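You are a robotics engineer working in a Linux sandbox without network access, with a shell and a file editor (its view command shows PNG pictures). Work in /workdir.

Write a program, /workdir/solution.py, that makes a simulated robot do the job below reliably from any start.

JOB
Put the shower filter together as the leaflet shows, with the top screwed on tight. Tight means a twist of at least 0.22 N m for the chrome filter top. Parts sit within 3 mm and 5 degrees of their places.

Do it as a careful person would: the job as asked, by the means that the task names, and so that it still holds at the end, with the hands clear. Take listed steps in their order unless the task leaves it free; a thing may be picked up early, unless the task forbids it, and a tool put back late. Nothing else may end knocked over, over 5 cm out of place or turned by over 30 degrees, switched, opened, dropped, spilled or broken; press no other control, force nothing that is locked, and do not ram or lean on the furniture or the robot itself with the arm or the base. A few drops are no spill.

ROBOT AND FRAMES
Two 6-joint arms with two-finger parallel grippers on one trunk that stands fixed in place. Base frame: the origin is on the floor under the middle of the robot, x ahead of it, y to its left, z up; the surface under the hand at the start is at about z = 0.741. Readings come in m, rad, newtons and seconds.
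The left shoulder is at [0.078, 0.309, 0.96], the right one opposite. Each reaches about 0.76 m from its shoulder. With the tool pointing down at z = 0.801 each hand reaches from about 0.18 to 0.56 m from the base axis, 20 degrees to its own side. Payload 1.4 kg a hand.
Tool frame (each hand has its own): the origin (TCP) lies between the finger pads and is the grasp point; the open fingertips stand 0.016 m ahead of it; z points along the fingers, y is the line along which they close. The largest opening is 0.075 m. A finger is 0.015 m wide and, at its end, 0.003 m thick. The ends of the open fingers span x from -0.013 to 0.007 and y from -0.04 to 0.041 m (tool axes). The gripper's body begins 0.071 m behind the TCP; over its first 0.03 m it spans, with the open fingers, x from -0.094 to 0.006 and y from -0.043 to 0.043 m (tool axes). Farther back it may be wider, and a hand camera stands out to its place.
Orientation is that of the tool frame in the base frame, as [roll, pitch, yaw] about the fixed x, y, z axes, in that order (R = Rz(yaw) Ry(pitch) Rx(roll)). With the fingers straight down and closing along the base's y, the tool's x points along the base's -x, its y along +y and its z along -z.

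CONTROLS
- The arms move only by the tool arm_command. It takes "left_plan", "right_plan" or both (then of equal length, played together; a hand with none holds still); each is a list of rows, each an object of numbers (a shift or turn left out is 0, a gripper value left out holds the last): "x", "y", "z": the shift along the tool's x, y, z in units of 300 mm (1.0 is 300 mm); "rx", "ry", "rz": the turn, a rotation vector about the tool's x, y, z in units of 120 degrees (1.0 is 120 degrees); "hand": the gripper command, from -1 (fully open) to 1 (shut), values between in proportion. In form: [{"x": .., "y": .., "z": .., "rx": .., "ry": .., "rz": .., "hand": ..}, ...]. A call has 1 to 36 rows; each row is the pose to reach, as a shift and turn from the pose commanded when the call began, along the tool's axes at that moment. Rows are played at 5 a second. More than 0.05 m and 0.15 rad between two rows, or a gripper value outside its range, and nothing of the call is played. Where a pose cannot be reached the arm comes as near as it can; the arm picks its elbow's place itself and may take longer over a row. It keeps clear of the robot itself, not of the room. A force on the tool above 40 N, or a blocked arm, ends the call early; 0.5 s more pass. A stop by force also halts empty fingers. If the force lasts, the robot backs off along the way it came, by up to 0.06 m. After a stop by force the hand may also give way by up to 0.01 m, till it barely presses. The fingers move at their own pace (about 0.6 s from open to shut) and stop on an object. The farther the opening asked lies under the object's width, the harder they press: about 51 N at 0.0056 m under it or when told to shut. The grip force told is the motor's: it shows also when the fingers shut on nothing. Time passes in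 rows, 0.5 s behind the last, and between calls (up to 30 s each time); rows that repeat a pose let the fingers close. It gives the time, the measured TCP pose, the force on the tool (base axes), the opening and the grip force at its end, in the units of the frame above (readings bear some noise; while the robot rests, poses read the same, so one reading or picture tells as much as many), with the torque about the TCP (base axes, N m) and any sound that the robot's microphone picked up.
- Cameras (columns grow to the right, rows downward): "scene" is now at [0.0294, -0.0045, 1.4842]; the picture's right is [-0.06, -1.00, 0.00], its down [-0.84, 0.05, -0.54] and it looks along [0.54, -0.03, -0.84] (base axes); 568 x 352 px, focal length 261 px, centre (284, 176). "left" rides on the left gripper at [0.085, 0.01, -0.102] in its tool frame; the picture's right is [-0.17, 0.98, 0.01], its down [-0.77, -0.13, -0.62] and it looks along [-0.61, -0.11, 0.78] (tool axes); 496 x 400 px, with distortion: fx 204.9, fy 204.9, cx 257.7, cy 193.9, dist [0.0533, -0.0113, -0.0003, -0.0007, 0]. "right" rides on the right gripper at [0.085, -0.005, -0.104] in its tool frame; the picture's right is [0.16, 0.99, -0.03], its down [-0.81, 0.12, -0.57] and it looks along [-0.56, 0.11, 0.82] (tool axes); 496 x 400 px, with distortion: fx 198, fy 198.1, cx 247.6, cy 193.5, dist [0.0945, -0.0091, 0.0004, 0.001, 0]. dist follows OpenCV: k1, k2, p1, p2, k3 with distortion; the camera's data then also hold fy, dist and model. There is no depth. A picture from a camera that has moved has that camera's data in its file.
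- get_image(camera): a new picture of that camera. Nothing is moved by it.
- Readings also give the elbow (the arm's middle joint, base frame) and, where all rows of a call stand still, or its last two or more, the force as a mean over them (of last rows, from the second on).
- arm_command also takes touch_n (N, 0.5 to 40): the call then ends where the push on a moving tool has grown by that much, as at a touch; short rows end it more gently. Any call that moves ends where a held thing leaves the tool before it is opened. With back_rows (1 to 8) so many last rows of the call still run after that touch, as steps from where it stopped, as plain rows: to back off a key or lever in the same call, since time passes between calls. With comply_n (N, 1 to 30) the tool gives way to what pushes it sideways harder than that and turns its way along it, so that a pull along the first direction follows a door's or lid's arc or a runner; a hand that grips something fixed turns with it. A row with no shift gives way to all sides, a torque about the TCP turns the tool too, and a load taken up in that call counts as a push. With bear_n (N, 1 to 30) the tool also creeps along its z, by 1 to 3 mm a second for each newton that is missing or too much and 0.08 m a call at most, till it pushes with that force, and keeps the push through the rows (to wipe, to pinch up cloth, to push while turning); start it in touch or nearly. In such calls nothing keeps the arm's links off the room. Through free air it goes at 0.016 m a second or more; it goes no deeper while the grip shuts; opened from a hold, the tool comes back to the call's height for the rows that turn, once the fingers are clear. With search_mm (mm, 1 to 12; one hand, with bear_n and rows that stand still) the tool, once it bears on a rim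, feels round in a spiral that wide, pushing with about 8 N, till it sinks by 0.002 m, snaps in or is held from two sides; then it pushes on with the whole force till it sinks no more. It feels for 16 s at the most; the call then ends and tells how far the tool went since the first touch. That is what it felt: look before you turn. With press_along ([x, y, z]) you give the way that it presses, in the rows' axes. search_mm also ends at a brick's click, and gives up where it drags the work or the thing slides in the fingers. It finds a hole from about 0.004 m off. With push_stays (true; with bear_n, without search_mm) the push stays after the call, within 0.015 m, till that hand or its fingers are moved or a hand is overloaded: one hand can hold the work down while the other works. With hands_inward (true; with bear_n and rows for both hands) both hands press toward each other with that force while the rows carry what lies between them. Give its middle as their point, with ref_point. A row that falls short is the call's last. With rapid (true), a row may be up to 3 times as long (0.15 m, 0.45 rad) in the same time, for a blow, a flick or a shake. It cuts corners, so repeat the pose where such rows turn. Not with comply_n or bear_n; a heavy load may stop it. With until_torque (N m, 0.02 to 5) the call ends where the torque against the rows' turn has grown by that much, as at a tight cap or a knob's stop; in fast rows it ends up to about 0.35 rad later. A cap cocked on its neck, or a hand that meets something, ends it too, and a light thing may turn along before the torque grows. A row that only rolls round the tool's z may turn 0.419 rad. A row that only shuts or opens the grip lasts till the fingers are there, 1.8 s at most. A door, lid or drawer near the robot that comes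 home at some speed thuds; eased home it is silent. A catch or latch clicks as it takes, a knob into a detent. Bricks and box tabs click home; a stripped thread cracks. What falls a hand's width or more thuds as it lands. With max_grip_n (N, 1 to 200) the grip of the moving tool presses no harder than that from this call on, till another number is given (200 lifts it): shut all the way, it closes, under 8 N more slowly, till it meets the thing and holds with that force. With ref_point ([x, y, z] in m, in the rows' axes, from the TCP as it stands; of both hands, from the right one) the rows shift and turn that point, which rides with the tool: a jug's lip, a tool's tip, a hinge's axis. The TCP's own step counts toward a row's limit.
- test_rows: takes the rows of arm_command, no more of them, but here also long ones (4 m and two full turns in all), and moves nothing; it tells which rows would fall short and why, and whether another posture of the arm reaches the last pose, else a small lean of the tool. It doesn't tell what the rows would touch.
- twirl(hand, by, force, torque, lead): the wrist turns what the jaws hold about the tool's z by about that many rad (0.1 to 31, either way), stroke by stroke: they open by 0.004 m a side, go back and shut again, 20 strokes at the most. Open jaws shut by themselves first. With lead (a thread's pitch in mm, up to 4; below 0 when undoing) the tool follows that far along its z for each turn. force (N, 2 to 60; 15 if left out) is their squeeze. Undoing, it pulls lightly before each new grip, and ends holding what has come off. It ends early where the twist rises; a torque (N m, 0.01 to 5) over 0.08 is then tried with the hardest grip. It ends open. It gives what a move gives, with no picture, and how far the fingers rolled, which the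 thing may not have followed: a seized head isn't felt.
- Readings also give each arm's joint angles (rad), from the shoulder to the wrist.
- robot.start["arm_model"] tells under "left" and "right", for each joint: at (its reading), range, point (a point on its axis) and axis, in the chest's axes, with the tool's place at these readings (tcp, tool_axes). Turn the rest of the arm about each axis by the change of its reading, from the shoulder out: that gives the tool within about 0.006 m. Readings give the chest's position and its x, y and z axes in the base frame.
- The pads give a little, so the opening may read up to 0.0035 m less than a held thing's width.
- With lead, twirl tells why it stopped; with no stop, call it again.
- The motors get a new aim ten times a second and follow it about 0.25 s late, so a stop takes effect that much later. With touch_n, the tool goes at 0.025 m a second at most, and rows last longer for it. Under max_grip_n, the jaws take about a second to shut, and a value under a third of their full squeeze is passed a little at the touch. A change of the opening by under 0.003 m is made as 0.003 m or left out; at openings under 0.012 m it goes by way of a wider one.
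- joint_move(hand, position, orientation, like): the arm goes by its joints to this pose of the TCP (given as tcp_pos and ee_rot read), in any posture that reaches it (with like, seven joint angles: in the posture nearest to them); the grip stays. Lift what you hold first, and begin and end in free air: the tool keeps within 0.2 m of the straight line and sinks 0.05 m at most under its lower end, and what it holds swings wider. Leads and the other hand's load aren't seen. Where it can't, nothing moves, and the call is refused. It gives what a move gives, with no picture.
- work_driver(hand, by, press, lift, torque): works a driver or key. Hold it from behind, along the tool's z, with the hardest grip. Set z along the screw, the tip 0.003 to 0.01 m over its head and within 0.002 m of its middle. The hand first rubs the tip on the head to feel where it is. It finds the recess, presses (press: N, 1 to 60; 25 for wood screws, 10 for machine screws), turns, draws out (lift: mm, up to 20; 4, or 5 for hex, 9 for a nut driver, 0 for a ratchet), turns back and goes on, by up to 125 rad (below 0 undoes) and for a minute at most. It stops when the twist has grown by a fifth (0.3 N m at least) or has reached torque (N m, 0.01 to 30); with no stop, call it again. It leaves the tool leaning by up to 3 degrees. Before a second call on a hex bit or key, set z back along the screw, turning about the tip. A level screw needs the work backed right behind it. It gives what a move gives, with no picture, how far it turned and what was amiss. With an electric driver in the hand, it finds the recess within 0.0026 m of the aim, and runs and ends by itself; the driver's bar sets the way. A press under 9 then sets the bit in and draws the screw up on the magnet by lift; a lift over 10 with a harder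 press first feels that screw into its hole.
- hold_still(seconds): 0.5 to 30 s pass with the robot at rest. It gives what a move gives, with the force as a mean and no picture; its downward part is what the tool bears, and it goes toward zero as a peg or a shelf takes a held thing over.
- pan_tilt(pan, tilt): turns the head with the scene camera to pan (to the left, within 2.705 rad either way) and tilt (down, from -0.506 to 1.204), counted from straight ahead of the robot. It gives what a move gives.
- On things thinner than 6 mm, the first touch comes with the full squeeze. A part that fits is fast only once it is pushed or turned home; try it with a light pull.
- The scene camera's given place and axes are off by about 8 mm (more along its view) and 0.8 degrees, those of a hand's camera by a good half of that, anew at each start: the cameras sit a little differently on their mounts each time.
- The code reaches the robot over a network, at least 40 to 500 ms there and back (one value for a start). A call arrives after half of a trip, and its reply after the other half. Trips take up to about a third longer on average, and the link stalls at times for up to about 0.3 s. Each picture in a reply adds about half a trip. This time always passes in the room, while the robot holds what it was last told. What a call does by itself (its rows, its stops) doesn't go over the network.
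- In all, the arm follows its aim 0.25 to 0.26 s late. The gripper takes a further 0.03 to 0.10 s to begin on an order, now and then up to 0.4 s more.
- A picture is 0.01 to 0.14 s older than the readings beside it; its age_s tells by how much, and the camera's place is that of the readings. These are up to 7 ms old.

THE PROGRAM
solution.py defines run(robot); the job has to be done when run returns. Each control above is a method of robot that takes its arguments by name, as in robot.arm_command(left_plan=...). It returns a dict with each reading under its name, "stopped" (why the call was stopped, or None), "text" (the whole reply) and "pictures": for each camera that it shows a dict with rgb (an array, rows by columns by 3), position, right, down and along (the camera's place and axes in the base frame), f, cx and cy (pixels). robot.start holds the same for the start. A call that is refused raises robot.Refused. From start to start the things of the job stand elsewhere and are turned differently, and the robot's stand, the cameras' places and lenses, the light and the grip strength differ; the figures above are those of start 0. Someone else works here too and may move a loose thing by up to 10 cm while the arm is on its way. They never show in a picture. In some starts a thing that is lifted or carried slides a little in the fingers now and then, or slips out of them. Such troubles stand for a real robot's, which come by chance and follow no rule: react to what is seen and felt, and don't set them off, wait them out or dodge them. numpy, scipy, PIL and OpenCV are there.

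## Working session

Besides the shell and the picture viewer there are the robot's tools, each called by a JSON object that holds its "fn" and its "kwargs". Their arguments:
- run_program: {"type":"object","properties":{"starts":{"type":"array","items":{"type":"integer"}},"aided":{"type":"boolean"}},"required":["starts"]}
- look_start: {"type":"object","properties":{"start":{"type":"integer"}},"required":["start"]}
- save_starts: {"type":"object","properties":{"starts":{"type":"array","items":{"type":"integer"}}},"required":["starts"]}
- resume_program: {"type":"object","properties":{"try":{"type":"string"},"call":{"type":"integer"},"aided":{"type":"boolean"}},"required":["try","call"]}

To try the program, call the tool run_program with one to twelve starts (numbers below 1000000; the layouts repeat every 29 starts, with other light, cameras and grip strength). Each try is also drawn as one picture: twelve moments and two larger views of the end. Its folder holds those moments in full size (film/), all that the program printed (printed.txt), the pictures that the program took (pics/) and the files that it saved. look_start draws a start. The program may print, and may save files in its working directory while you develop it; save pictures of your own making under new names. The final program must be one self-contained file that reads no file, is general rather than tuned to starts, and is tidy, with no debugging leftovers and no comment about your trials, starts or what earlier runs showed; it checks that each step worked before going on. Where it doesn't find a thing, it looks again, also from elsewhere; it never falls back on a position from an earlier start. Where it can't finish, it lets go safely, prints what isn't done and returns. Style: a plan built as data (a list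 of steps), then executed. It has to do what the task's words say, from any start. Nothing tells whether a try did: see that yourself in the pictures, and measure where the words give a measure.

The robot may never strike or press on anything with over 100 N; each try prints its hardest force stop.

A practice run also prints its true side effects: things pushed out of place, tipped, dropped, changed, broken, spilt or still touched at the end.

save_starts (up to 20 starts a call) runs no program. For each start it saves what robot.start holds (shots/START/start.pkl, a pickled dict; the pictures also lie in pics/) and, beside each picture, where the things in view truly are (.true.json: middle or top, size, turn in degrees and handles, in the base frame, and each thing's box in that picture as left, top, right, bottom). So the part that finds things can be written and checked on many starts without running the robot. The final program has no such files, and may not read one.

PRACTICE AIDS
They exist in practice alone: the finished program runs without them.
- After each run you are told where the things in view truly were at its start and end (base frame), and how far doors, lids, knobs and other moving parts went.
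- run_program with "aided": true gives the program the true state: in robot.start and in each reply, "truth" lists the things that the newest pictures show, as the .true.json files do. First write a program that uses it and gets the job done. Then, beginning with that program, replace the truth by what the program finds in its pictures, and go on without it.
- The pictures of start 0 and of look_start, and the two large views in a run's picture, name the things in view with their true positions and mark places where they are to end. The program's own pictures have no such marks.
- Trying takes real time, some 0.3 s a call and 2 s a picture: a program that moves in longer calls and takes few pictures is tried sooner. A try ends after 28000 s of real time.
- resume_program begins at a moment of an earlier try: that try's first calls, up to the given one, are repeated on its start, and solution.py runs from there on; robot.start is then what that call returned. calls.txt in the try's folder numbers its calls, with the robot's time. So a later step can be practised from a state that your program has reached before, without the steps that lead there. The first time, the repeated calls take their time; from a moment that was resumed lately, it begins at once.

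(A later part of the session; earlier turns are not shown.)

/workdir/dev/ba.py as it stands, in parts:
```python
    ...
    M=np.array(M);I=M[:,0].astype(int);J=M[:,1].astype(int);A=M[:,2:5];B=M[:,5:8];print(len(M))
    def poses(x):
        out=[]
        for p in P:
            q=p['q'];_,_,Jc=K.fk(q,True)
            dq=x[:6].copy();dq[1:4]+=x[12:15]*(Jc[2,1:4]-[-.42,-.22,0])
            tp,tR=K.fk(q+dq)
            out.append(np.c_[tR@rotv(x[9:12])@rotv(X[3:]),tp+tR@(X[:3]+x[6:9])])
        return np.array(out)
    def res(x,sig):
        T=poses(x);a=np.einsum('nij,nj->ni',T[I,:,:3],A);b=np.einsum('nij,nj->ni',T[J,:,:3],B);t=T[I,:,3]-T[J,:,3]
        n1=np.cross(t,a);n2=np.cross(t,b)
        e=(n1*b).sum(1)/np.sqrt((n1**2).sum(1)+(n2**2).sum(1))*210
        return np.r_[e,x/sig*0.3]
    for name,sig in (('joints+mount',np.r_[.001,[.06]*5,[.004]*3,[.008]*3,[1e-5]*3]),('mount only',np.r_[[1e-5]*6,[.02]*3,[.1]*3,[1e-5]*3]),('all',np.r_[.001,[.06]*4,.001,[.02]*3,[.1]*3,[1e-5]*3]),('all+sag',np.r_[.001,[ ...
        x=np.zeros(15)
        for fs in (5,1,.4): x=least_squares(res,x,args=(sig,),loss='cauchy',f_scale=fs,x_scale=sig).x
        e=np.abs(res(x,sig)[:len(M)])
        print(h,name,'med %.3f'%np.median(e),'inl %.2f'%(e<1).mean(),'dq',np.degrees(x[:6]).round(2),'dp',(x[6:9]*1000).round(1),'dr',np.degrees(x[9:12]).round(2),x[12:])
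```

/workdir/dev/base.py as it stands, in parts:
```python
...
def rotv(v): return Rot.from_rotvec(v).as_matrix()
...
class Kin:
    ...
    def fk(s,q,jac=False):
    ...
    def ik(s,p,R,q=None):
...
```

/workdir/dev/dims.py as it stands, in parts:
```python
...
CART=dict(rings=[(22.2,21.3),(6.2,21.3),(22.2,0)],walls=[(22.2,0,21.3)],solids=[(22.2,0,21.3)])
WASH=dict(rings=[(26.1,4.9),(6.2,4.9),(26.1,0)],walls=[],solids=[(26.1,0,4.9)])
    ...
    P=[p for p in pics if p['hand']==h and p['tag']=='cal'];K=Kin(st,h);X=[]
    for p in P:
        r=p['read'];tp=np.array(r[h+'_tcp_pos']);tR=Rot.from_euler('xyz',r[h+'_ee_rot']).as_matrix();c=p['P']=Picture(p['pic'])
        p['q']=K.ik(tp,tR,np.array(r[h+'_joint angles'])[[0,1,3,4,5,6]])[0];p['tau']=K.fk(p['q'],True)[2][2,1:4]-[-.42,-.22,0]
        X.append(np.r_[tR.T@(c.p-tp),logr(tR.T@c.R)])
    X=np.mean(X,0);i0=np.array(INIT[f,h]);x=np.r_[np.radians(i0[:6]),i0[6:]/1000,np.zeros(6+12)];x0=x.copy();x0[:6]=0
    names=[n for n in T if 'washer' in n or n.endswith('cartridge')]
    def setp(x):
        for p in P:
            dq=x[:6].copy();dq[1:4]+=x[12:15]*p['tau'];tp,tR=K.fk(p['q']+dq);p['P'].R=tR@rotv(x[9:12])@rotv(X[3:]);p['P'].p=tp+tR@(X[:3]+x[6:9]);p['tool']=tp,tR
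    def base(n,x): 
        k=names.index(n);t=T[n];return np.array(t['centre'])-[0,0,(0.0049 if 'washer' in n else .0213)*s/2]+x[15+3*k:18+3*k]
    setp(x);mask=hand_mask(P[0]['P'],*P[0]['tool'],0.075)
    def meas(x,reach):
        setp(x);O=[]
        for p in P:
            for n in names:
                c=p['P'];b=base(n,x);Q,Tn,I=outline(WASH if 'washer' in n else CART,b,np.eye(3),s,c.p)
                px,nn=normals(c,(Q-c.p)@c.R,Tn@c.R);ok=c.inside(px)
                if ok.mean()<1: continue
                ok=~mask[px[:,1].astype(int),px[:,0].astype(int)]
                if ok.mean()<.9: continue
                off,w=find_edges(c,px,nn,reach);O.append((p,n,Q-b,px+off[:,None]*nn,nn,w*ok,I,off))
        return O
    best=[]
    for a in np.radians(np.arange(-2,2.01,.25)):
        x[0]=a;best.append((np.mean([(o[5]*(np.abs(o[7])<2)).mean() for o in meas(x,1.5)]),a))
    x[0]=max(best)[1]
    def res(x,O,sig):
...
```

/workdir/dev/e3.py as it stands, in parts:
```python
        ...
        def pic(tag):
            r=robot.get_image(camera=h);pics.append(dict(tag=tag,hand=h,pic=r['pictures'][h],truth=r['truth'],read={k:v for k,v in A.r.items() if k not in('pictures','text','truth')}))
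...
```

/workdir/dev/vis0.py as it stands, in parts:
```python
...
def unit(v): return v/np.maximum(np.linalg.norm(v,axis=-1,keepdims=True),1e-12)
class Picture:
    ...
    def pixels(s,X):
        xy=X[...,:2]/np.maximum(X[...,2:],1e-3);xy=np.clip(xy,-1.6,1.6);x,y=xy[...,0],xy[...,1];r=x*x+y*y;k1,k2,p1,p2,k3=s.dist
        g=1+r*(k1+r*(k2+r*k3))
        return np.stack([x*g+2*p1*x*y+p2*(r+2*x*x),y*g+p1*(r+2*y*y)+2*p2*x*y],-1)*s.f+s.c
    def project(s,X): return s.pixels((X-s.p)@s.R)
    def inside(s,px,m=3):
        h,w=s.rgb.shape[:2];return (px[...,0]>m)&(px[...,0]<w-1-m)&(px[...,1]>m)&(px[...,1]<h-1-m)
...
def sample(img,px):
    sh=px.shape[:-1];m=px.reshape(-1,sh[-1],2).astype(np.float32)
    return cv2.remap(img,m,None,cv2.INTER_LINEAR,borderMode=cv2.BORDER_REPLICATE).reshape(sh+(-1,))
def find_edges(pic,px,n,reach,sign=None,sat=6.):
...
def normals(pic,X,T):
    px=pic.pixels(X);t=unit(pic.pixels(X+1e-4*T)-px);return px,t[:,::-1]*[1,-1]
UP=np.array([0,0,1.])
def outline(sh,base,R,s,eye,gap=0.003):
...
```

```bash
cd /workdir; cat >> dev/vis0.py <<'E'
def edge_field(pic,sat=5.):
    gx=cv2.Sobel(pic.img,cv2.CV_32F,1,0)/8;gy=cv2.Sobel(pic.img,cv2.CV_32F,0,1)/8
    xx,yy,xy=(gx*gx).mean(2),(gy*gy).mean(2),(gx*gy).mean(2)
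    return np.dstack([xx-yy,2*xy])/(xx+yy+sat*sat+0.5*cv2.GaussianBlur(xx+yy,(0,0),2))[...,None]
def search(pic,sh,b,s,rad,step=0.001,mask=None):
    if not hasattr(pic,'E'):
        pic.E=edge_field(pic)
        if mask is not None: pic.E[mask]=0
    Q,T,I=outline(sh,b,np.eye(3),s,pic.p,0.004);px,n=normals(pic,(Q-pic.p)@pic.R,T@pic.R)
    g=np.arange(-rad,rad+1e-9,step);S=np.stack([*np.meshgrid(g,g),np.zeros((len(g),len(g)))],-1).reshape(-1,3)
    e=sample(pic.E,pic.project((Q[None]+S[:,None]).astype(np.float32)));sc=(e[...,0]*(n[:,0]**2-n[:,1]**2)+e[...,1]*2*n[:,0]*n[:,1]).mean(1)
    k=sc.argmax();return b+S[k],sc[k]
def fit_rigid(pic,P,T,pivot,sig,reaches,sign=None,mask=None,sat=6.):
    x=np.zeros(6)
    for reach in reaches:
        R=rotv(x[3:]);A=(P-pivot)@R.T;W=A+pivot+x[:3]
        px,n=normals(pic,(W-pic.p)@pic.R,T@R.T@pic.R);ok=pic.inside(px)
        if mask is not None: ok&=sample(mask.astype(np.uint8),px[None])[0,:,0]==0
        off,w=find_edges(pic,px,n,reach,sign,sat);w=w*ok
        g=np.stack([((pic.project(W+1e-4*e)-px)*n).sum(1)/1e-4 for e in np.eye(3)],1);J=np.c_[g,np.cross(A,g)];dx=np.zeros(6)
        for c in (1,.6,.4,.3):
            r=off-J@dx;ww=w/(1+(r/(c*reach))**2);H=(J.T*ww)@J+np.diag(1/sig**2);dx=np.linalg.solve(H,(J.T*ww)@off-x/sig**2)
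        x=x+dx
    r=off-J@dx
    return x,np.linalg.inv(H),(w*(np.abs(r)<.8)).sum()/max(ok.sum(),1),ok.mean(),r,w
def draw(pic,Ps,sc=4,size=110):
    px=np.vstack([pic.project(P) for P in Ps]);c=(px.max(0)+px.min(0))/2;half=max(25,np.ptp(px,axis=0).max()/2+8);sc=size*2/half
    M=np.array([[sc,0,size*2-sc*c[0]],[0,sc,size*2-sc*c[1]]]);im=cv2.warpAffine(pic.rgb,M,(size*4,size*4),flags=cv2.INTER_CUBIC)
    for p in px@M[:,:2].T+M[:,2]: cv2.circle(im,tuple(np.round(p*8).astype(int)),9,(0,255,0),-1,cv2.LINE_AA,3)
    return im[::-1,::-1].copy() if pic.dist.any() else im
def grid(ims,cols,out):
    ims=list(ims)
    while len(ims)%cols: ims.append(ims[0]*0)
    cv2.imwrite(out,np.vstack([np.hstack(ims[i:i+cols]) for i in range(0,len(ims),cols)])[:,:,::-1])
E
python3 - <<'E'
s=open('/workdir/dev/dims.py').read()
i=s.index("    def meas(x,reach):")
s=s[:i]+'''    O=[]
    for p in P:
        for n in names:
            c=p['P'];b=base(n,x);sh=WASH if 'washer' in n else CART;hh=sh['rings'][0][1]*s/1000*UP
            px=c.project(outline(sh,b,np.eye(3),s,c.p)[0])
            if not c.inside(px).all() or mask[px[:,1].astype(int),px[:,0].astype(int)].mean()>.1: continue
            b,sc=search(c,sh,b,s,0.025,mask=mask);Q,Tn,I=outline(sh,b,np.eye(3),s,c.p)
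            y,C,sup,vis,r,w=fit_rigid(c,Q,Tn,b+hh,np.r_[[.02]*3,[.01]*3],(2,1.5,1,1),mask=mask)
            if sup>.6 and vis>.9: O.append((p,n,hh,(b+hh+y[:3]-c.p)@c.R,r,I,w))
    def res(x,sig,raw=False):
        setp(x);A=np.array([(base(o[1],x)+o[2]-o[0]['P'].p)@o[0]['P'].R for o in O]);B=np.array([o[3] for o in O])
        if raw: return A,B
        return np.r_[((unit(A)-unit(B))*np.linalg.norm(A,axis=1)[:,None]).ravel()/.0004,(x-x0)/sig]
    for sag in (1e-5,.2):
        sig=np.r_[[.06]*6,[.001]*3,[.008]*3,[sag]*3,[.0003]*12]
        x=least_squares(res,x,args=(sig,),loss='soft_l1',f_scale=2,x_scale=sig).x
        A,B=res(x,sig,True);e=np.linalg.norm(unit(A)-unit(B),axis=1)*np.linalg.norm(A,axis=1)*1000
        print(f,h,len(O),np.percentile(e,[50,90,100]).round(2),np.degrees(x[:6]).round(2),(x[6:12]*1000).round(1),x[12:15],(x[15:]*1000).round(1))
    setp(x)
    for n in names:
        k=[i for i,o in enumerate(O) if o[1]==n]
        if k:
            rt=np.linalg.norm(B[k],axis=1)/np.linalg.norm(A[k],axis=1)
            print('   ',n,len(k),'range ratio %.3f %.3f'%(np.median(rt),rt.std()),{i:float(np.round(np.median(np.concatenate([O[j][4][O[j][5]==i] for j in k]+[[0]])),2)) for i in (0,1,2,100)})
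    out+=[(h,p['P'],p['tool'],mask) for p in P]
  pickle.dump((out,T,s),open(f'dev/cal_{f}.pkl','wb'))
'''
open('/workdir/dev/dims.py','w').write(s)
E
export OMP_NUM_THREADS=1 OPENBLAS_NUM_THREADS=1; time python3 dev/dims.py
```

```text
006_start6 right 37 [0.84 1.8  2.19] [-1.04  1.07 -0.49 -0.36 -0.93  4.36] [ 0.8 -0.7 -6.9 -5.3 -8.1  2.6] [-0.  0.  0.] [-0.7 -0.5 -0.8  0.2  0.3  0.4 -0.   0.  -0.5  0.1  0.3  0.5]
006_start6 right 37 [0.63 1.27 2.  ] [-1.25  0.75  0.89 -1.45 -1.26  4.6 ] [ -0.1   0.1 -10.2   0.8  -3.9  -3.6] [-0.0434  0.0794  0.0199] [-1.2 -0.3 -0.5  0.2  0.3  0.5 -0.  -0.1 -0.4  0.   0.2  0.5]
    blue sealing washer 12 range ratio 1.004 0.008 {0: 0.05, 1: -0.17, 2: -0.02, 100: 0.0}
    mineral cartridge 7 range ratio 1.013 0.006 {0: 0.08, 1: 0.13, 2: 0.25, 100: -0.21}
    cotton cartridge 9 range ratio 0.988 0.008 {0: 0.01, 1: 0.35, 2: 0.13, 100: 0.32}
    carbon cartridge 9 range ratio 1.014 0.006 {0: 0.07, 1: 0.07, 2: 0.2, 100: -0.17}
006_start6 left 50 [0.74 2.24 5.06] [-0.08  2.39 -2.29 -0.97 -1.11 -1.22] [ 6.4  0.6 -3.2 -3.3 -8.6  1.6] [-0.  0.  0.] [-0.3  3.8 -0.4  4.6 -0.5  0.3  1.3 -0.5 -0.7  3.7 -0.1  0.5]
006_start6 left 50 [0.75 1.81 3.27] [-0.12  0.9   0.73 -3.   -1.2  -1.03] [ 3.7  0.1 -7.1 -6.1  2.4  4.8] [-0.0865  0.0556  0.0845] [-0.2  2.8 -0.2  2.8 -0.5  0.3  0.3 -0.4 -0.5  1.8 -0.1  0.8]
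    blue sealing washer 9 range ratio 1.015 0.014 {0: 0.07, 1: 0.09, 2: -0.05, 100: 0.0}
    mineral cartridge 11 range ratio 1.014 0.005 {0: 0.02, 1: -0.02, 2: 0.07, 100: -0.27}
    cotton cartridge 17 range ratio 1.017 0.008 {0: -0.02, 1: 0.23, 2: 0.01, 100: 0.19}
    carbon cartridge 13 range ratio 1.022 0.006 {0: 0.03, 1: -0.12, 2: 0.18, 100: -0.27}
006_start1 right 18 [0.75 1.53 2.6 ] [ 0.67  1.4  -2.09  1.79  3.46 -4.53] [-8.6 -4.   2.8 11.2  9.6 -0.6] [-0. -0. -0.] [-0.4 -4.9 -0.4  0.1 -0.  -0.  -0.1  0.1  0.  -0.1  0.3  0.4]
006_start1 right 18 [0.67 1.62 2.26] [ 0.51  1.42 -2.52  1.79  3.2  -4.6 ] [-7.4 -3.9  3.3 13.3  6.3 -2.1] [ 0.0591 -0.1797  0.1072] [-0.3 -4.6 -0.4  0.  -0.1 -0.1 -0.1  0.1 -0.  -0.1  0.3  0.5]
    blue sealing washer 6 range ratio 1.005 0.003 {0: 0.0, 1: -0.56, 2: 0.07, 100: 0.0}
    cotton cartridge 5 range ratio 0.987 0.002 {0: -0.08, 1: 0.34, 2: 0.24, 100: 0.16}
    carbon cartridge 3 range ratio 1.010 0.003 {0: 0.02, 1: 0.04, 2: 0.22, 100: -0.22}
    mineral cartridge 4 range ratio 1.005 0.007 {0: -0.01, 1: 0.09, 2: 0.34, 100: -0.32}
006_start1 left 59 [1.07 2.15 4.66] [ 0.23 -1.05  1.29  0.29  1.08 -0.11] [  3.6  -0.2   3.6 -12.6   4.5  12.2] [-0. -0. -0.] [-2.4 -2.   0.9 -1.7  0.4 -0.6  0.1  0.8  0.6 -1.5  1.9 -0.8]
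006_start1 left 59 [0.95 1.8  3.85] [ 0.17 -0.39 -0.54  1.45  1.09 -0.03] [  1.4  -0.5   5.4 -12.3  10.3  14.1] [ 0.0247 -0.1854  0.1304] [-1.9 -1.5  0.9 -0.8  0.4 -0.6  0.4  0.6  0.2 -0.6  1.6 -0.5]
    blue sealing washer 3 range ratio 1.002 0.001 {0: 0.01, 1: -0.13, 2: 0.06, 100: 0.0}
    cotton cartridge 18 range ratio 0.989 0.006 {0: -0.04, 1: -0.04, 2: 0.16, 100: 0.28}
    carbon cartridge 19 range ratio 0.994 0.005 {0: 0.05, 1: -0.25, 2: 0.11, 100: -0.23}
    mineral cartridge 19 range ratio 0.993 0.005 {0: 0.03, 1: -0.29, 2: 0.03, 100: -0.14}
real	0m12.480s
user	0m11.532s
sys	0m0.785s
```

```bash
cd /workdir; python3 - <<'E'
s=open('/workdir/dev/dims.py').read()
s=s.replace("    out+=[(h,p['P'],p['tool'],mask) for p in P]","    out+=[dict(h=h,pic=p['P'],tool=p['tool'],mask=mask,q=p['q'],K=K,X=X,x0=x0,read=p['read'],obs=[(o[1],base(o[1],x*0)+o[2],o[3]) for o in O if o[0] is p]) for p in P]")
open('/workdir/dev/dims.py','w').write(s)
E
export OMP_NUM_THREADS=1 OPENBLAS_NUM_THREADS=1; python3 dev/dims.py >/dev/null
cat > dev/ba2.py <<'E'
import sys; sys.path.insert(0,'dev')
from vis0 import *
from scipy.optimize import least_squares
from scipy.sparse import lil_matrix,coo_matrix,identity
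from scipy.sparse.linalg import spsolve
from scipy.sparse.csgraph import connected_components
f=sys.argv[1]
P,T,s=pickle.load(open(f'dev/cal_{f}.pkl','rb'))
sift=cv2.SIFT_create(contrastThreshold=0.02,enable_precise_upscale=True)
def rays(c,uv):
    K=np.array([[c.f[0],0,c.c[0]],[0,c.f[1],c.c[1]],[0,0,1]])
    return unit(np.c_[cv2.undistortPointsIter(np.asarray(uv,float).reshape(-1,1,2),K,c.dist,None,None,(3,30,1e-9))[:,0],np.ones(len(uv))])
F=[sift.detectAndCompute(cv2.cvtColor(p['pic'].rgb,cv2.COLOR_RGB2GRAY),cv2.erode((~p['mask']).astype(np.uint8),np.ones((11,11)))) for p in P]
UV=[np.array([k.pt for k in f[0]]) for f in F];U=[rays(p['pic'],u)@p['pic'].R.T for p,u in zip(P,UV)];off=np.cumsum([0]+[len(u) for u in U])
SZ=np.concatenate([[k.size for k in f[0]] for f in F])
E=[];bf=cv2.BFMatcher()
for i in range(len(P)):
    for j in range(i):
        t=P[i]['pic'].p-P[j]['pic'].p
        for a,b in bf.knnMatch(F[i][1],F[j][1],k=2):
            if a.distance<0.7*b.distance and a.distance<200:
                A=U[i][a.queryIdx];B=U[j][a.trainIdx]
                if abs(unit(np.cross(t,A))@B)<0.015: E.append((off[i]+a.queryIdx,off[j]+a.trainIdx))
E=np.array(E);n,lab=connected_components(coo_matrix((np.ones(len(E)),E.T),shape=(off[-1],)*2),directed=False)
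cam=np.repeat(np.arange(len(P)),np.diff(off));U=np.vstack(U);UV=np.vstack(UV);X=[];O=[]
for l in np.nonzero(np.bincount(lab)>=4)[0]:
    k=np.nonzero(lab==l)[0]
    if len(set(cam[k]))<len(k) or SZ[k].mean()>8: continue
    M=np.eye(3)-U[k,:,None]*U[k,None];C=np.array([P[c]['pic'].p for c in cam[k]])
    if np.linalg.eigvalsh(M.mean(0))[0]<.005: continue
    x=np.linalg.solve(M.sum(0),np.einsum('nij,nj->i',M,C))
    if max(np.linalg.norm(P[cam[i]]['pic'].project(x)-UV[i]) for i in k)>5: continue
    O+=[(cam[i],len(X),*UV[i]) for i in k];X.append(x)
fix={}
for i,p in enumerate(P):
    for n,w,xc in p['obs']:
        if n not in fix: fix[n]=len(X);X.append(w)
        O+=[(i,fix[n],*p['pic'].pixels(xc))]*3
O=np.array(O);X=np.array(X);X0=X.copy();ci=O[:,0].astype(int);pi=O[:,1].astype(int);print(len(X),len(O),np.bincount(ci))
hi=np.array([p['h']=='left' for p in P])[ci].astype(int);cams=[P[0]['pic'],P[-1]['pic']]
Rs=np.array([p['pic'].R for p in P]);Ps=np.array([p['pic'].p for p in P]);IN=np.zeros((2,4))
def pix(Xc,IN):
    out=np.zeros((len(Xc),2))
    for h in (0,1):
        k=hi==h;c=cams[h];r2=(Xc[k,:2]**2).sum(1)/Xc[k,2]**2;out[k]=(c.pixels(Xc[k])-c.c)*(1+IN[h,0]+IN[h,3]*r2)[:,None]+c.c+IN[h,1:3]*100
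    return out
N=len(P)*6+len(X)*3+8
for intr in (0,1):
  for it in range(15):
    Xc=np.einsum('nij,ni->nj',Rs[ci],X[pi]-Ps[ci]);p0=pix(Xc,IN);r=p0-O[:,2:];w=1/np.sqrt(1+(r**2).sum(1)/.4**2)
    G=np.stack([(pix(Xc+e*1e-6,IN)-p0)/1e-6 for e in np.eye(3)],-1);GX=np.einsum('nkj,nij->nki',G,Rs[ci]);GR=np.cross(GX,(X[pi]-Ps[ci])[:,None])
    GI=np.stack([(pix(Xc,IN+e*1e-6)-p0)/1e-6 for e in np.eye(4)],-1)*intr
    V=np.concatenate([-GX,GR,GX,GI],-1)*w[:,None,None];col=np.c_[ci[:,None]*6+np.arange(6),len(P)*6+pi[:,None]*3+np.arange(3),N-8+hi[:,None]*4+np.arange(4)]
    J=coo_matrix((V.ravel(),(np.repeat(np.arange(len(O)*2),13),np.repeat(col,2,0).ravel())),shape=(len(O)*2,N)).tocsr()
    H=(J.T@J+identity(N)*1).tolil();g=J.T@(r*w[:,None]).ravel()
    for k in fix.values():
        for a in range(3): j=len(P)*6+k*3+a;H[j,j]+=1e5;g[j]+=1e5*(X[k,a]-X0[k,a])
    d=-spsolve(H.tocsc(),g);dc=d[:len(P)*6].reshape(-1,6);Ps+=dc[:,:3];Rs=rotv(dc[:,3:])@Rs;X+=d[len(P)*6:-8].reshape(-1,3);IN+=d[-8:].reshape(2,4)
  print('intr',intr,np.median(np.linalg.norm(r,axis=1)),IN,[(X[k]-X0[k]).round(4)*1000 for k in fix.values()])
for p,R,c in zip(P,Rs,Ps):
    p['pic'].R=R;p['pic'].p=c;h=int(p['h']=='left');pc=p['pic'];pc.f=pc.f*(1+IN[h,0]);pc.c=pc.c+IN[h,1:3]*100;pc.dist=pc.dist+[IN[h,3],0,0,0,0]
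pickle.dump((P,T,s),open(f'dev/free_{f}.pkl','wb'))
for h in ('right','left'):
    Q=[p for p in P if p['h']==h]
    def dq(m):
        out=[]
        for p in Q:
            tR=p['pic'].R@(rotv(m[3:])@rotv(p['X'][3:])).T;tp=p['pic'].p-tR@(p['X'][:3]+p['x0'][6:9]+m[:3]);out.append(p['K'].ik(tp,tR,p['q'])[0]-p['q'])
        return np.array(out)
    D=dq(np.zeros(6));prev=Q[0]['q']
    for p,d in zip(Q,D): print(h,' '.join('%6.2f'%v for v in p['q']),'|',' '.join('%6.1f'%v for v in d*1000),np.sign(p['q']-prev).astype(int));prev=p['q']
E
time python3 dev/ba2.py 006_start6;  python3 dev/ba2.py 006_start1
```

```text
273 2107 [ 32  32  71  15  11  13  29  38  79  34  35  37  18  28  58  29  42  25  94  23  29   5  49  97  89  36  49  70 101  37  42  69  85  50  76  79  52  27  28
  74  68  35  61  56]
intr 0 0.19125305673257836 [[0. 0. 0. 0.]
 [0. 0. 0. 0.]] [array([ 0.3, -0.1, -0.2]), array([-0.2,  0.2,  0. ]), array([-0.1, -0.1,  0.2]), array([-0., -0., -0.])]
intr 1 0.19203773417052666 [[0.0022 0.0034 0.004  0.001 ]
 [0.0018 0.0024 0.0009 0.0007]] [array([ 0.3, -0.1, -0.2]), array([-0.2,  0.2,  0. ]), array([-0.1, -0.1,  0.2]), array([-0., -0., -0.])]
right   0.27   0.43   1.63   0.79   1.57  -0.34 |  -12.5  -27.8   29.1  -25.1  -14.2   79.5 [0 0 0 0 0 0]
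right   0.15   0.52   1.26   1.27   1.54  -0.34 |   -9.5  -24.1   21.8  -22.8  -13.4   82.4 [-1  1 -1  1 -1  1]
right   0.24   0.62   1.25   0.88   1.71   0.26 |   -7.7  -31.7   33.8  -22.9   -6.3   90.5 [ 1  1 -1 -1  1  1]
right   0.77   0.74   0.93   1.43   1.39  -0.86 |  -13.4  -27.0   39.9  -26.7   -8.2   81.2 [ 1  1 -1  1 -1 -1]
right   0.35   0.23   1.87   0.75   1.75  -0.74 |   -1.0  -28.6   21.8  -14.0   -6.5   84.8 [-1 -1  1 -1  1  1]
right  -0.05   0.39   1.69   0.84   1.68   0.34 |  -15.1  -31.8   31.3  -29.9  -16.3   76.5 [-1  1 -1  1 -1  1]
right   0.25   0.91   0.73   1.36   1.51   0.89 |  -15.1   -1.3  -13.8    1.1   -8.0   80.8 [ 1  1 -1  1 -1  1]
right   0.53   0.89   0.71   1.38   1.54   0.53 |   -6.9  -33.6   55.9  -41.7    0.1   89.1 [ 1 -1 -1  1  1 -1]
right   0.37   0.23   1.76   0.76   1.77   0.50 |  -10.5  -23.7   24.6  -27.1  -14.1   77.0 [-1 -1  1 -1  1 -1]
right  -0.05   0.49   1.66   0.68   1.28   0.73 |  -17.2  -24.0   28.7  -28.6  -16.2   75.5 [-1  1 -1 -1 -1  1]
right   0.43   0.54   1.26   0.99   1.59  -0.47 |   -9.8  -25.9   29.4  -22.9  -10.5   85.0 [ 1  1 -1  1  1 -1]
right   0.62   0.85   0.90   1.19   1.59   0.80 |   -6.6  -35.7   59.5  -45.3    7.7   88.7 [ 1  1 -1  1  1  1]
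right   0.42   0.51   1.40   1.32   1.45  -0.92 |   -4.9  -18.0   12.7  -16.1   -7.7   88.6 [-1 -1  1  1 -1 -1]
right   0.12   0.36   1.51   1.09   1.70  -0.42 |  -10.1  -21.1   13.0  -13.5  -18.3   82.1 [-1 -1  1 -1  1  1]
right   0.30   0.64   1.35   0.82   1.60   0.61 |  -14.5  -25.9   33.6  -30.9   -7.3   79.2 [ 1  1 -1 -1 -1  1]
right   0.70   0.43   1.66   0.80   1.68   0.42 |   -6.3  -26.7   35.7  -30.5   -0.4   85.9 [ 1 -1  1 -1  1 -1]
right   0.36   0.56   1.22   1.27   1.69   0.69 |   -7.7  -30.4   41.8  -40.7   -3.6   79.4 [-1  1 -1  1  1  1]
right   0.13   0.37   1.71   0.64   1.72  -0.53 |  -12.6  -28.4   26.8  -21.3  -20.1   76.3 [-1 -1  1 -1  1 -1]
right   0.18   0.80   0.92   1.01   1.32   0.38 |  -15.0  -29.6   37.8  -27.8   -9.3   82.4 [ 1  1 -1  1 -1  1]
right   0.58   0.64   1.33   0.92   1.46  -0.64 |   -6.3  -24.8   35.2  -28.3   -1.9   90.6 [ 1 -1  1 -1  1 -1]
right   0.44   0.45   1.48   1.00   1.73   0.10 |   -3.3  -24.1   25.5  -23.5   -6.4   84.6 [-1 -1  1  1  1  1]
right  -0.03   0.39   1.42   1.12   1.83   0.59 |  -29.9  357.2 -799.2  418.0   -3.3   13.9 [-1 -1 -1  1  1  1]
left   0.28   0.55   1.30   1.17   1.59  -0.51 |   12.9  -67.6   95.1  -90.6    2.0   -5.5 [0 0 0 0 0 0]
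left   0.39   0.49   1.56   0.75   1.59  -0.89 |   10.6  -57.5   80.6  -87.1    4.5   -5.7 [ 1 -1  1 -1  1 -1]
left   0.66   0.55   1.25   1.18   1.73  -0.13 |   24.3  -53.9   85.4  -88.5    9.7    8.8 [ 1  1 -1  1  1  1]
left   0.69   0.74   1.16   0.88   1.50   0.30 |   20.0  -52.8   94.9  -98.9   19.3   -0.6 [ 1  1 -1 -1 -1  1]
left   0.31   0.70   1.07   1.22   1.76   0.82 |   11.9  -73.7  116.8  -98.6   -3.8   -6.0 [-1 -1 -1  1  1  1]
left   0.44   0.90   0.92   1.07   1.77  -0.83 |    8.5  -83.5  150.9 -126.4    2.3   -6.0 [ 1  1 -1 -1  1 -1]
left   0.44   0.41   1.44   0.86   1.60  -0.47 |   15.0  -57.7   76.7  -80.2   10.3   -4.4 [ 1 -1  1 -1 -1  1]
left   0.64   0.77   0.85   1.22   1.48  -0.52 |   18.7  -93.0  166.1 -139.4   14.8    1.8 [ 1  1 -1  1 -1 -1]
left   0.15   0.73   1.09   1.37   1.55   0.11 |    5.8  -83.0  133.0 -118.2   -5.6  -10.3 [-1 -1  1  1  1  1]
left   0.37   0.61   1.41   0.73   1.70  -0.55 |   10.0  -59.0   92.8  -96.0    4.6   -4.9 [ 1 -1  1 -1  1 -1]
left   0.49   0.61   1.41   0.84   1.63  -0.58 |   14.3  -55.7   88.4  -94.4    8.4   -1.6 [ 1 -1 -1  1 -1 -1]
left   0.80   0.72   1.03   1.22   1.77   0.82 |   25.6  -41.9   76.2  -78.1   10.5   11.5 [ 1  1 -1  1  1  1]
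left   0.16   0.47   1.56   0.84   1.49   0.28 |    7.0  -58.6   75.5  -77.4    0.6  -11.8 [-1 -1  1 -1 -1 -1]
left   0.16   0.46   1.47   0.85   1.47   0.44 |    8.1  -63.4   80.8  -76.3    3.4  -12.6 [-1 -1 -1  1 -1  1]
left   0.27   0.83   0.92   1.38   1.36   0.80 |    4.0  -76.4  130.6 -113.7   -1.1   -9.4 [ 1  1 -1  1 -1  1]
left   0.67   0.66   1.17   1.06   1.34   0.20 |   17.7  -55.8   89.4  -92.8   12.1   -1.2 [ 1 -1  1 -1 -1 -1]
left   0.28   0.64   1.33   1.17   1.79   0.69 |   12.2  -58.7   87.1  -84.4   -4.4   -4.0 [-1 -1  1  1  1  1]
left   0.29   0.77   0.92   1.05   1.74   0.65 |    4.8  -81.2  137.7 -110.7    1.2  -11.8 [ 1  1 -1 -1 -1 -1]
left   0.35   0.60   1.28   1.13   1.43  -0.85 |   10.8  -69.5  106.5 -107.6    5.5    0.2 [ 1 -1  1  1 -1 -1]
left   0.68   0.24   1.87   0.60   1.45  -0.65 |   24.5  -44.1   53.2  -72.7   14.5   -0.8 [ 1 -1  1 -1  1  1]
left   0.45   0.27   1.62   0.98   1.84  -0.04 |   25.6  -52.3   58.1  -60.3    6.3    4.3 [-1  1 -1  1  1  1]
left   0.31   0.95   0.75   1.19   1.54  -0.22 |    5.8  -77.5  151.6 -135.4    1.4  -12.5 [-1  1 -1  1 -1 -1]
148 1086 [10 11 27 47  3  9 16 34 17 15 38 26 25  7 21 28 20 10 28 40 28 12 20 45 44 51 17 27 33 16 31 19 31 29 34 21 25 35 19 27 21 13 21 35]
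intr 0 0.150193525239462 [[0. 0. 0. 0.]
 [0. 0. 0. 0.]] [array([ 0.1, -0. , -0. ]), array([-0.3, -0.1,  0.1]), array([-0.2, -0.1, -0. ]), array([ 0.4,  0.3, -0. ])]
intr 1 0.15084983106855493 [[0.001  0.0048 0.0062 0.0004]
 [0.0036 0.0013 0.0079 0.0003]] [array([ 0.1, -0. , -0. ]), array([-0.3, -0.1,  0.1]), array([-0.1, -0.2, -0. ]), array([ 0.4,  0.3, -0. ])]
right   0.30   0.40   1.68   0.78   1.58  -0.34 |   38.0   14.1  -14.6    7.5   83.5  -52.8 [0 0 0 0 0 0]
right   0.22   0.40   1.45   1.21   1.55  -0.34 |    3.9   41.5  -86.8   71.6   45.3  -95.5 [-1 -1 -1  1 -1 -1]
right   0.28   0.54   1.40   0.83   1.71   0.27 |   32.8   18.3  -33.2   33.6   85.4  -51.3 [ 1  1 -1 -1  1  1]
right   0.73   0.75   1.06   1.00   1.74  -0.78 |   30.4   35.6  -48.3   33.1   91.0  -55.5 [ 1  1 -1  1  1 -1]
right   0.24   0.34   1.77   0.82   1.68   0.34 |  277.1  660.4 -1002.0  717.5  414.5  167.7 [-1 -1  1 -1 -1  1]
right   0.10   0.40   1.63   1.16   1.52   0.73 |   42.1    5.4  -10.4    7.9   83.6  -46.4 [-1  1 -1  1 -1  1]
right   0.29   0.78   0.98   1.26   1.50   0.89 |   26.0   26.1  -46.7   36.8   81.5  -59.7 [ 1  1 -1  1 -1  1]
right   0.69   0.82   1.00   1.06   1.68   0.41 |   26.2   36.8  -53.8   38.0   92.5  -60.6 [ 1  1  1 -1  1 -1]
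right   0.40   0.56   1.26   1.25   1.69   0.70 |   32.6   43.7  -77.8   62.5   78.8  -53.5 [-1 -1  1  1  1  1]
right   0.19   0.25   1.87   0.60   1.72  -0.52 |   39.6   17.0  -23.7   22.0   76.9  -50.0 [-1 -1  1 -1  1 -1]
right   0.21   0.70   1.10   0.94   1.32   0.38 |   32.6    9.6  -22.8   25.8   92.0  -44.7 [ 1  1 -1  1 -1  1]
right   0.76   0.89   0.91   1.05   1.79  -0.12 |   30.8   28.8  -27.5   13.7   99.4  -59.1 [ 1  1 -1  1  1 -1]
right   0.26   0.38   1.49   0.96   1.37  -0.75 |   44.5   -6.9   19.4  -15.9   90.6  -40.1 [-1 -1  1 -1 -1 -1]
right   0.04   0.06   1.88   0.95   1.59  -0.59 |   22.5  -36.2  118.3 -129.8   54.3  -76.6 [-1 -1  1 -1  1  1]
right   0.19   0.85   0.76   1.37   1.56   0.52 |   28.3   53.9 -107.1   75.4   80.6  -51.4 [ 1  1 -1  1 -1  1]
right   0.64   0.75   1.12   0.93   1.54   0.90 |   32.2   29.4  -32.1   21.1  102.0  -53.3 [ 1 -1  1 -1 -1  1]
right   0.37   0.40   1.50   1.10   1.41   0.12 |   36.3    7.6   -4.5    0.8   87.9  -52.1 [-1 -1  1  1 -1 -1]
right   0.26   0.29   1.87   0.63   1.64  -0.28 |   44.0    2.5   30.2  -44.0   86.0  -49.4 [-1 -1  1 -1  1 -1]
right   0.22   0.75   1.16   0.96   1.38   0.82 |   35.8    4.5   -4.6    7.3   91.7  -55.1 [-1  1 -1  1 -1  1]
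right   0.59   0.87   0.95   0.91   1.44   0.58 |   27.1   37.0  -59.5   43.9   92.6  -63.6 [ 1  1 -1 -1  1 -1]
right   0.22   0.49   1.60   0.78   1.51   0.58 |   33.9   13.8  -19.7   19.1   83.7  -58.3 [-1 -1  1 -1  1  1]
right   0.25   0.45   1.39   1.25   1.74  -0.11 |   36.9  -13.3   40.8  -36.2   78.4  -41.7 [ 1 -1 -1  1  1 -1]
left   0.36   0.61   1.14   1.41   1.61  -0.33 |    8.6   36.0  -60.1   55.9   23.6   -9.1 [0 0 0 0 0 0]
left   0.17   0.21   1.78   0.78   1.46   0.42 |    8.1   28.1  -31.0   40.7   20.4  -12.4 [-1 -1  1 -1 -1  1]
left   0.14   0.61   1.22   1.03   1.34   0.20 |    8.1   40.4  -67.0   67.1   21.0   -9.7 [-1  1 -1  1 -1 -1]
left   0.51   0.83   0.83   1.07   1.72   0.64 |   -0.2   59.9 -103.5   86.1   18.1  -13.7 [ 1  1 -1  1  1  1]
left   0.08   0.51   1.42   1.09   1.43  -0.84 |    7.0   32.0  -48.1   53.6   21.7  -11.5 [-1 -1  1  1 -1 -1]
left   0.21   0.12   2.01   0.57   1.45  -0.65 |   -2.4   24.6  -30.1   46.0   16.6  -15.3 [ 1 -1  1 -1  1  1]
left   0.31   0.57   1.18   1.11   1.83  -0.05 |    1.4   39.2  -62.9   62.5   17.8  -11.0 [ 1  1 -1  1  1  1]
left   0.53   1.02   0.62   1.24   1.54  -0.21 |   -0.8   75.6 -136.9  100.6   24.7  -13.7 [ 1  1 -1  1 -1 -1]
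left   0.13   0.49   1.37   1.10   1.54   0.36 |    7.4   37.2  -55.8   59.1   16.5  -10.8 [-1 -1  1 -1  1  1]
left   0.47   0.67   1.12   1.37   1.79  -0.21 |   -1.5   34.9  -54.9   50.5   20.3  -12.0 [ 1  1 -1  1  1 -1]
left   0.15   0.92   0.71   1.35   1.44   0.58 |    8.4   83.8 -155.4  112.7   20.0  -11.4 [-1  1 -1 -1 -1  1]
left   0.43   0.78   1.11   0.88   1.75   0.89 |    0.0   43.0  -67.4   66.4   16.0  -14.9 [ 1 -1  1 -1  1  1]
left   0.07   0.25   1.71   0.97   1.39   0.61 |    5.7   28.9  -24.1   28.8   14.6  -12.1 [-1 -1  1  1 -1 -1]
left   0.31   0.86   0.91   1.42   1.59   0.58 |    0.1   55.4  -97.7   75.6   18.3  -10.2 [ 1  1 -1  1  1 -1]
left   0.18   0.75   0.95   1.35   1.47   0.38 |    7.7   53.8  -90.0   77.4   22.0  -10.3 [-1 -1  1 -1 -1 -1]
left   0.41   0.88   0.73   1.30   1.47   0.34 |   -0.7   68.0 -122.8   94.8   20.0  -14.1 [ 1  1 -1 -1  1 -1]
left   0.30   0.45   1.47   1.12   1.61  -0.86 |   12.7   30.4  -40.6   47.0   29.1   -1.1 [-1 -1  1 -1  1 -1]
left   0.41   0.42   1.69   0.67   1.80   0.51 |   -0.7   31.8  -43.2   54.0   17.0  -12.6 [ 1 -1  1 -1  1  1]
left   0.37   0.41   1.75   0.61   1.84  -0.74 |   -1.2   27.0  -38.3   50.0    9.6  -16.7 [-1 -1  1 -1  1 -1]
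left   0.51   0.81   0.79   1.26   1.46  -0.84 |   -4.4   41.5  -76.5   75.4   20.3  -21.1 [ 1  1 -1  1 -1 -1]
left   0.22   0.62   1.26   1.27   1.47  -0.18 |    7.4   34.2  -54.1   53.7   22.7  -10.2 [-1 -1  1  1  1  1]
left   0.18   0.26   1.78   0.80   1.61   0.33 |    7.1   28.3  -34.5   44.8   14.6  -11.6 [-1 -1  1 -1  1  1]
real	0m7.830s
user	0m9.551s
sys	0m0.837s
```

```bash
cd /workdir; export OMP_NUM_THREADS=1 OPENBLAS_NUM_THREADS=1
python3 - <<'E'
s=open('/workdir/dev/ba2.py').read()
i=s.index("N=len(P)*6")
s=s[:i]+'''
def poses(x):
    Rs=[];Ps=[]
    for p in P:
        y=x[24:] if p['h']=='left' else x[:24];K=p['K']
        if 'tau' not in p:p['tau']=K.fk(p['q'],True)[2][2,1:5]-[-.42,-.22,0,0]
        dq=y[:6].copy();dq[1:5]+=y[18:22]*p['tau'];tp,tR=K.fk(p['q']+dq);B=rotv(y[15:18]);tp=K.pt[0]+y[12:15]+B@(tp-K.pt[0]);tR=B@tR
        Rs.append(tR@rotv(y[9:12])@rotv(p['X'][3:]));Ps.append(tp+tR@(p['X'][:3]+p['x0'][6:9]+y[6:9]))
    return np.array(Rs),np.array(Ps)
e=1e-6
for name,sig in (('joints',[.06]*6+[.001]*3+[.008]*3+[e]*12),('+base',[.06]*6+[.001]*3+[.008]*3+[.02]*3+[e]*9),('+cshift',[.06]*6+[.001]*3+[.008]*3+[.02]*3+[e]*7+[.01]*2),('+baserot',[.06]*6+[.001]*3+[.008]*3+[.02]*3+[.03,.03,e]+[e]*4+[.01]*2),('+sag',[.06]*6+[.001]*3+[.008]*3+[.02]*3+[e]*3+[.1]*4+[.01]*2)):
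  sig=np.array(sig*2);N=48+len(X)*3
  if name=='joints':
    x=np.zeros(48);x=least_squares(lambda x:np.r_[(poses(x)[1]-Ps).ravel(),.2*(poses(x)[0]-Rs).ravel(),x/sig*1e-4],x,x_scale=sig,max_nfev=4).x
  x[sig<1e-5]=0
  for it in range(10):
    def pr(x,X):
        Rs,Ps=poses(x);IN=np.zeros((2,4));IN[:,1:3]=x.reshape(2,24)[:,22:];return pix(np.einsum('nij,ni->nj',Rs[ci],X[pi]-Ps[ci]),IN)
    p0=pr(x,X);r=p0-O[:,2:];w=1/np.sqrt(1+(r**2).sum(1)/(.5 if it>3 else 2)**2)
    V=np.stack([(pr(x+d*1e-6,X)-p0)/1e-6 for d in np.eye(48)]+[(pr(x,X+d*1e-6)-p0)/1e-6 for d in np.eye(3)],-1)*w[:,None,None]
    col=np.c_[np.tile(np.arange(48),(len(O),1)),48+pi[:,None]*3+np.arange(3)]
    J=coo_matrix((V.ravel(),(np.repeat(np.arange(len(O)*2),51),np.repeat(col,2,0).ravel())),shape=(len(O)*2,N)).tocsr()
    H=(J.T@J).toarray()+np.eye(N);g=J.T@(r*w[:,None]).ravel();H[:48,:48]+=np.diag(.3/sig**2);g[:48]+=.3*x/sig**2
    for k in fix.values():
        for a in range(3): j=48+k*3+a;H[j,j]+=1e6;g[j]+=1e6*(X[k,a]-X0[k,a])
    d=-np.linalg.solve(H,g);x+=d[:48];X+=d[48:].reshape(-1,3)
  print(name,np.percentile(np.linalg.norm(r,axis=1),[50,90]))
  for y in x.reshape(2,24): print('   dq',np.degrees(y[:6]).round(2),'mount',(y[6:12]*1000).round(1),'base',(y[12:18]*1000).round(1),'sag',y[18:22].round(3),y[22:]*100)
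for p,R,c in zip(P,*poses(x)):
    p['pic'].R=R;p['pic'].p=c;p['pic'].c=p['pic'].c+x.reshape(2,24)[int(p['h']=='left'),22:]*100
pickle.dump((P,T,s),open(f'dev/free_{f}.pkl','wb'))
'''
open('/workdir/dev/ba3.py','w').write(s)
E
time python3 dev/ba3.py 006_start6 > /tmp/a & python3 dev/ba3.py 006_start1; wait; cat /tmp/a
```

```text
148 1086 [10 11 27 47  3  9 16 34 17 15 38 26 25  7 21 28 20 10 28 40 28 12 20 45 44 51 17 27 33 16 31 19 31 29 34 21 25 35 19 27 21 13 21 35]
joints [0.9256 2.7553]
   dq [ 0.74  0.13  0.29  0.53  3.69 -4.11] mount [ 1.5 -0.4 -1.9  6.5 -3.1  0.7] base [ 0. -0.  0. -0. -0.  0.] sag [-0. -0. -0.  0.] [0. 0.]
   dq [ 0.13  0.39 -0.03  1.04  0.78 -0.68] mount [ -1.4  -1.3  -2.1 -10.6  12.5  10.5] base [ 0. -0.  0.  0. -0. -0.] sag [ 0. -0. -0.  0.] [0. 0.]
+base [0.55   2.0207]
   dq [ 1.12  1.51  2.41 -1.63  3.7  -3.69] mount [ 1.1 -0.2  0.1  6.3 -5.5  0. ] base [ 9.3  2.8 21.  -0.  -0.   0. ] sag [-0. -0. -0.  0.] [ 0. -0.]
   dq [ 0.28  1.39  0.17  2.07  1.07 -0.67] mount [ 1.8  0.3 -2.7  0.1 -0.1 -1.8] base [14.3 -3.2  7.3 -0.   0.  -0. ] sag [-0. -0. -0. -0.] [ 0. -0.]
+cshift [0.5491 2.0445]
   dq [ 1.08  1.56  2.34 -1.59  3.71 -3.69] mount [ 1.1 -0.1  0.2  5.9 -3.6 -0.9] base [ 9.  3. 21. -0. -0.  0.] sag [-0. -0. -0.  0.] [ 0.2273 -0.5791]
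   dq [ 0.29  1.36  0.17  2.08  1.06 -0.73] mount [ 1.9  0.5 -2.4 -0.2  1.1 -3.1] base [14.5 -3.2  7.1 -0.   0.  -0. ] sag [-0. -0. -0. -0.] [ 0.3084 -0.4482]
+baserot [0.5626 2.0677]
   dq [ 1.04  1.61  2.4  -1.67  3.71 -3.71] mount [ 0.9 -0.1  0.3  5.6 -2.9 -0.7] base [  5.2   4.7  16.   -6.  -19.7   0. ] sag [-0. -0. -0.  0.] [ 0.2478 -0.6506]
   dq [ 0.26  1.26  0.17  2.1   1.07 -0.76] mount [ 2.   0.5 -2.3  0.   0.5 -3.3] base [ 11.7  -2.5  -0.7  -5.4 -15.7  -0. ] sag [-0. -0. -0. -0.] [ 0.3214 -0.376 ]
+sag [0.5395 1.9541]
   dq [ 1.14 -0.19  2.6  -0.56  3.71 -3.67] mount [ 0.3  0.1  0.3  6.4 -2.1 -1.7] base [10.8  4.   7.5 -0.  -0.   0. ] sag [-0.04   0.065 -0.08  -0.006] [ 0.3466 -0.4638]
   dq [ 0.34  0.32  0.65  2.22  1.2  -0.55] mount [ 0.9  0.2 -0.4 -1.5  6.1 -1.1] base [14.8 -3.6  4.1 -0.   0.  -0. ] sag [-0.033 -0.013  0.    -0.042] [ 0.4739 -0.6942]
273 2107 [ 32  32  71  15  11  13  29  38  79  34  35  37  18  28  58  29  42  25  94  23  29   5  49  97  89  36  49  70 101  37  42  69  85  50  76  79  52  27  28
  74  68  35  61  56]
joints [0.8056 2.2002]
   dq [-1.46  1.41 -0.71 -0.43 -1.23  4.33] mount [ 0.1 -0.2 -5.6 -3.3 -8.1  3. ] base [ 0.  0.  0.  0.  0. -0.] sag [-0.  0.  0. -0.] [-0.  0.]
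   dq [-0.05  1.66 -2.03 -1.04 -1.29 -1.06] mount [  2.9  -1.   -3.6 -10.7  -8.3   9. ] base [-0.  0.  0. -0.  0.  0.] sag [-0.  0.  0. -0.] [ 0. -0.]
+base [0.5688 1.9855]
   dq [-1.01  1.61  0.69 -1.94 -0.96  4.  ] mount [-0.1 -0.8 -4.1 -5.9 -5.8  7.6] base [-0.4 -1.  12.9 -0.  -0.  -0. ] sag [-0.  0.  0. -0.] [-0.  0.]
   dq [-0.71  2.17 -1.54 -2.67 -1.07 -1.22] mount [ 1.9 -0.6 -4.2 -7.2 -1.5  5.8] base [-12.   -1.6   7.6   0.    0.    0. ] sag [-0.  0.  0. -0.] [0. 0.]
+cshift [0.5767 1.9616]
   dq [-1.    1.66  0.89 -2.18 -0.96  3.84] mount [ -0.7  -1.3  -4.3  -5.4 -10.4  11.7] base [-0.6 -0.8 14.7 -0.  -0.  -0. ] sag [-0.  0.  0. -0.] [-0.7461  1.6445]
   dq [-0.76  2.22 -1.52 -2.72 -1.08 -1.33] mount [ 1.9 -0.3 -4.1 -8.  -2.3  3.1] base [-12.3  -2.    8.2   0.   -0.    0. ] sag [-0.  0.  0. -0.] [0.6841 0.1627]
+baserot [0.5607 1.9374]
   dq [-1.19  0.8   1.09 -2.15 -1.05  3.4 ] mount [-0.2 -2.1 -3.5 -7.9 -9.4 18.4] base [ -4.6   1.3   7.5  -9.4 -11.   -0. ] sag [-0.  0.  0. -0.] [-1.1161  1.1612]
   dq [-0.83  1.91 -1.47 -2.74 -1.07 -1.34] mount [ 2.4 -0.3 -4.  -7.3 -3.3  3.2] base [-15.9  -2.7   0.4   2.9 -15.4   0. ] sag [-0.  0.  0. -0.] [0.5579 0.1873]
+sag [0.5381 1.7922]
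   dq [-0.99  0.36  1.67 -1.94 -1.26  4.06] mount [-0.5 -0.6  0.1 -1.4  0.5  6.5] base [ 2.7 -1.4 11.4 -0.  -0.  -0. ] sag [-0.039  0.085 -0.093 -0.141] [-0.5692  0.4518]
   dq [-0.68  1.52 -0.81 -2.69 -0.99 -1.37] mount [ 2.  -0.2 -1.3 -6.   1.4  3. ] base [-10.3  -2.3   8.4   0.    0.    0. ] sag [-0.031  0.077 -0.097 -0.09 ] [ 0.4399 -0.0379]
real	0m25.940s
user	0m25.212s
sys	0m0.551s
```

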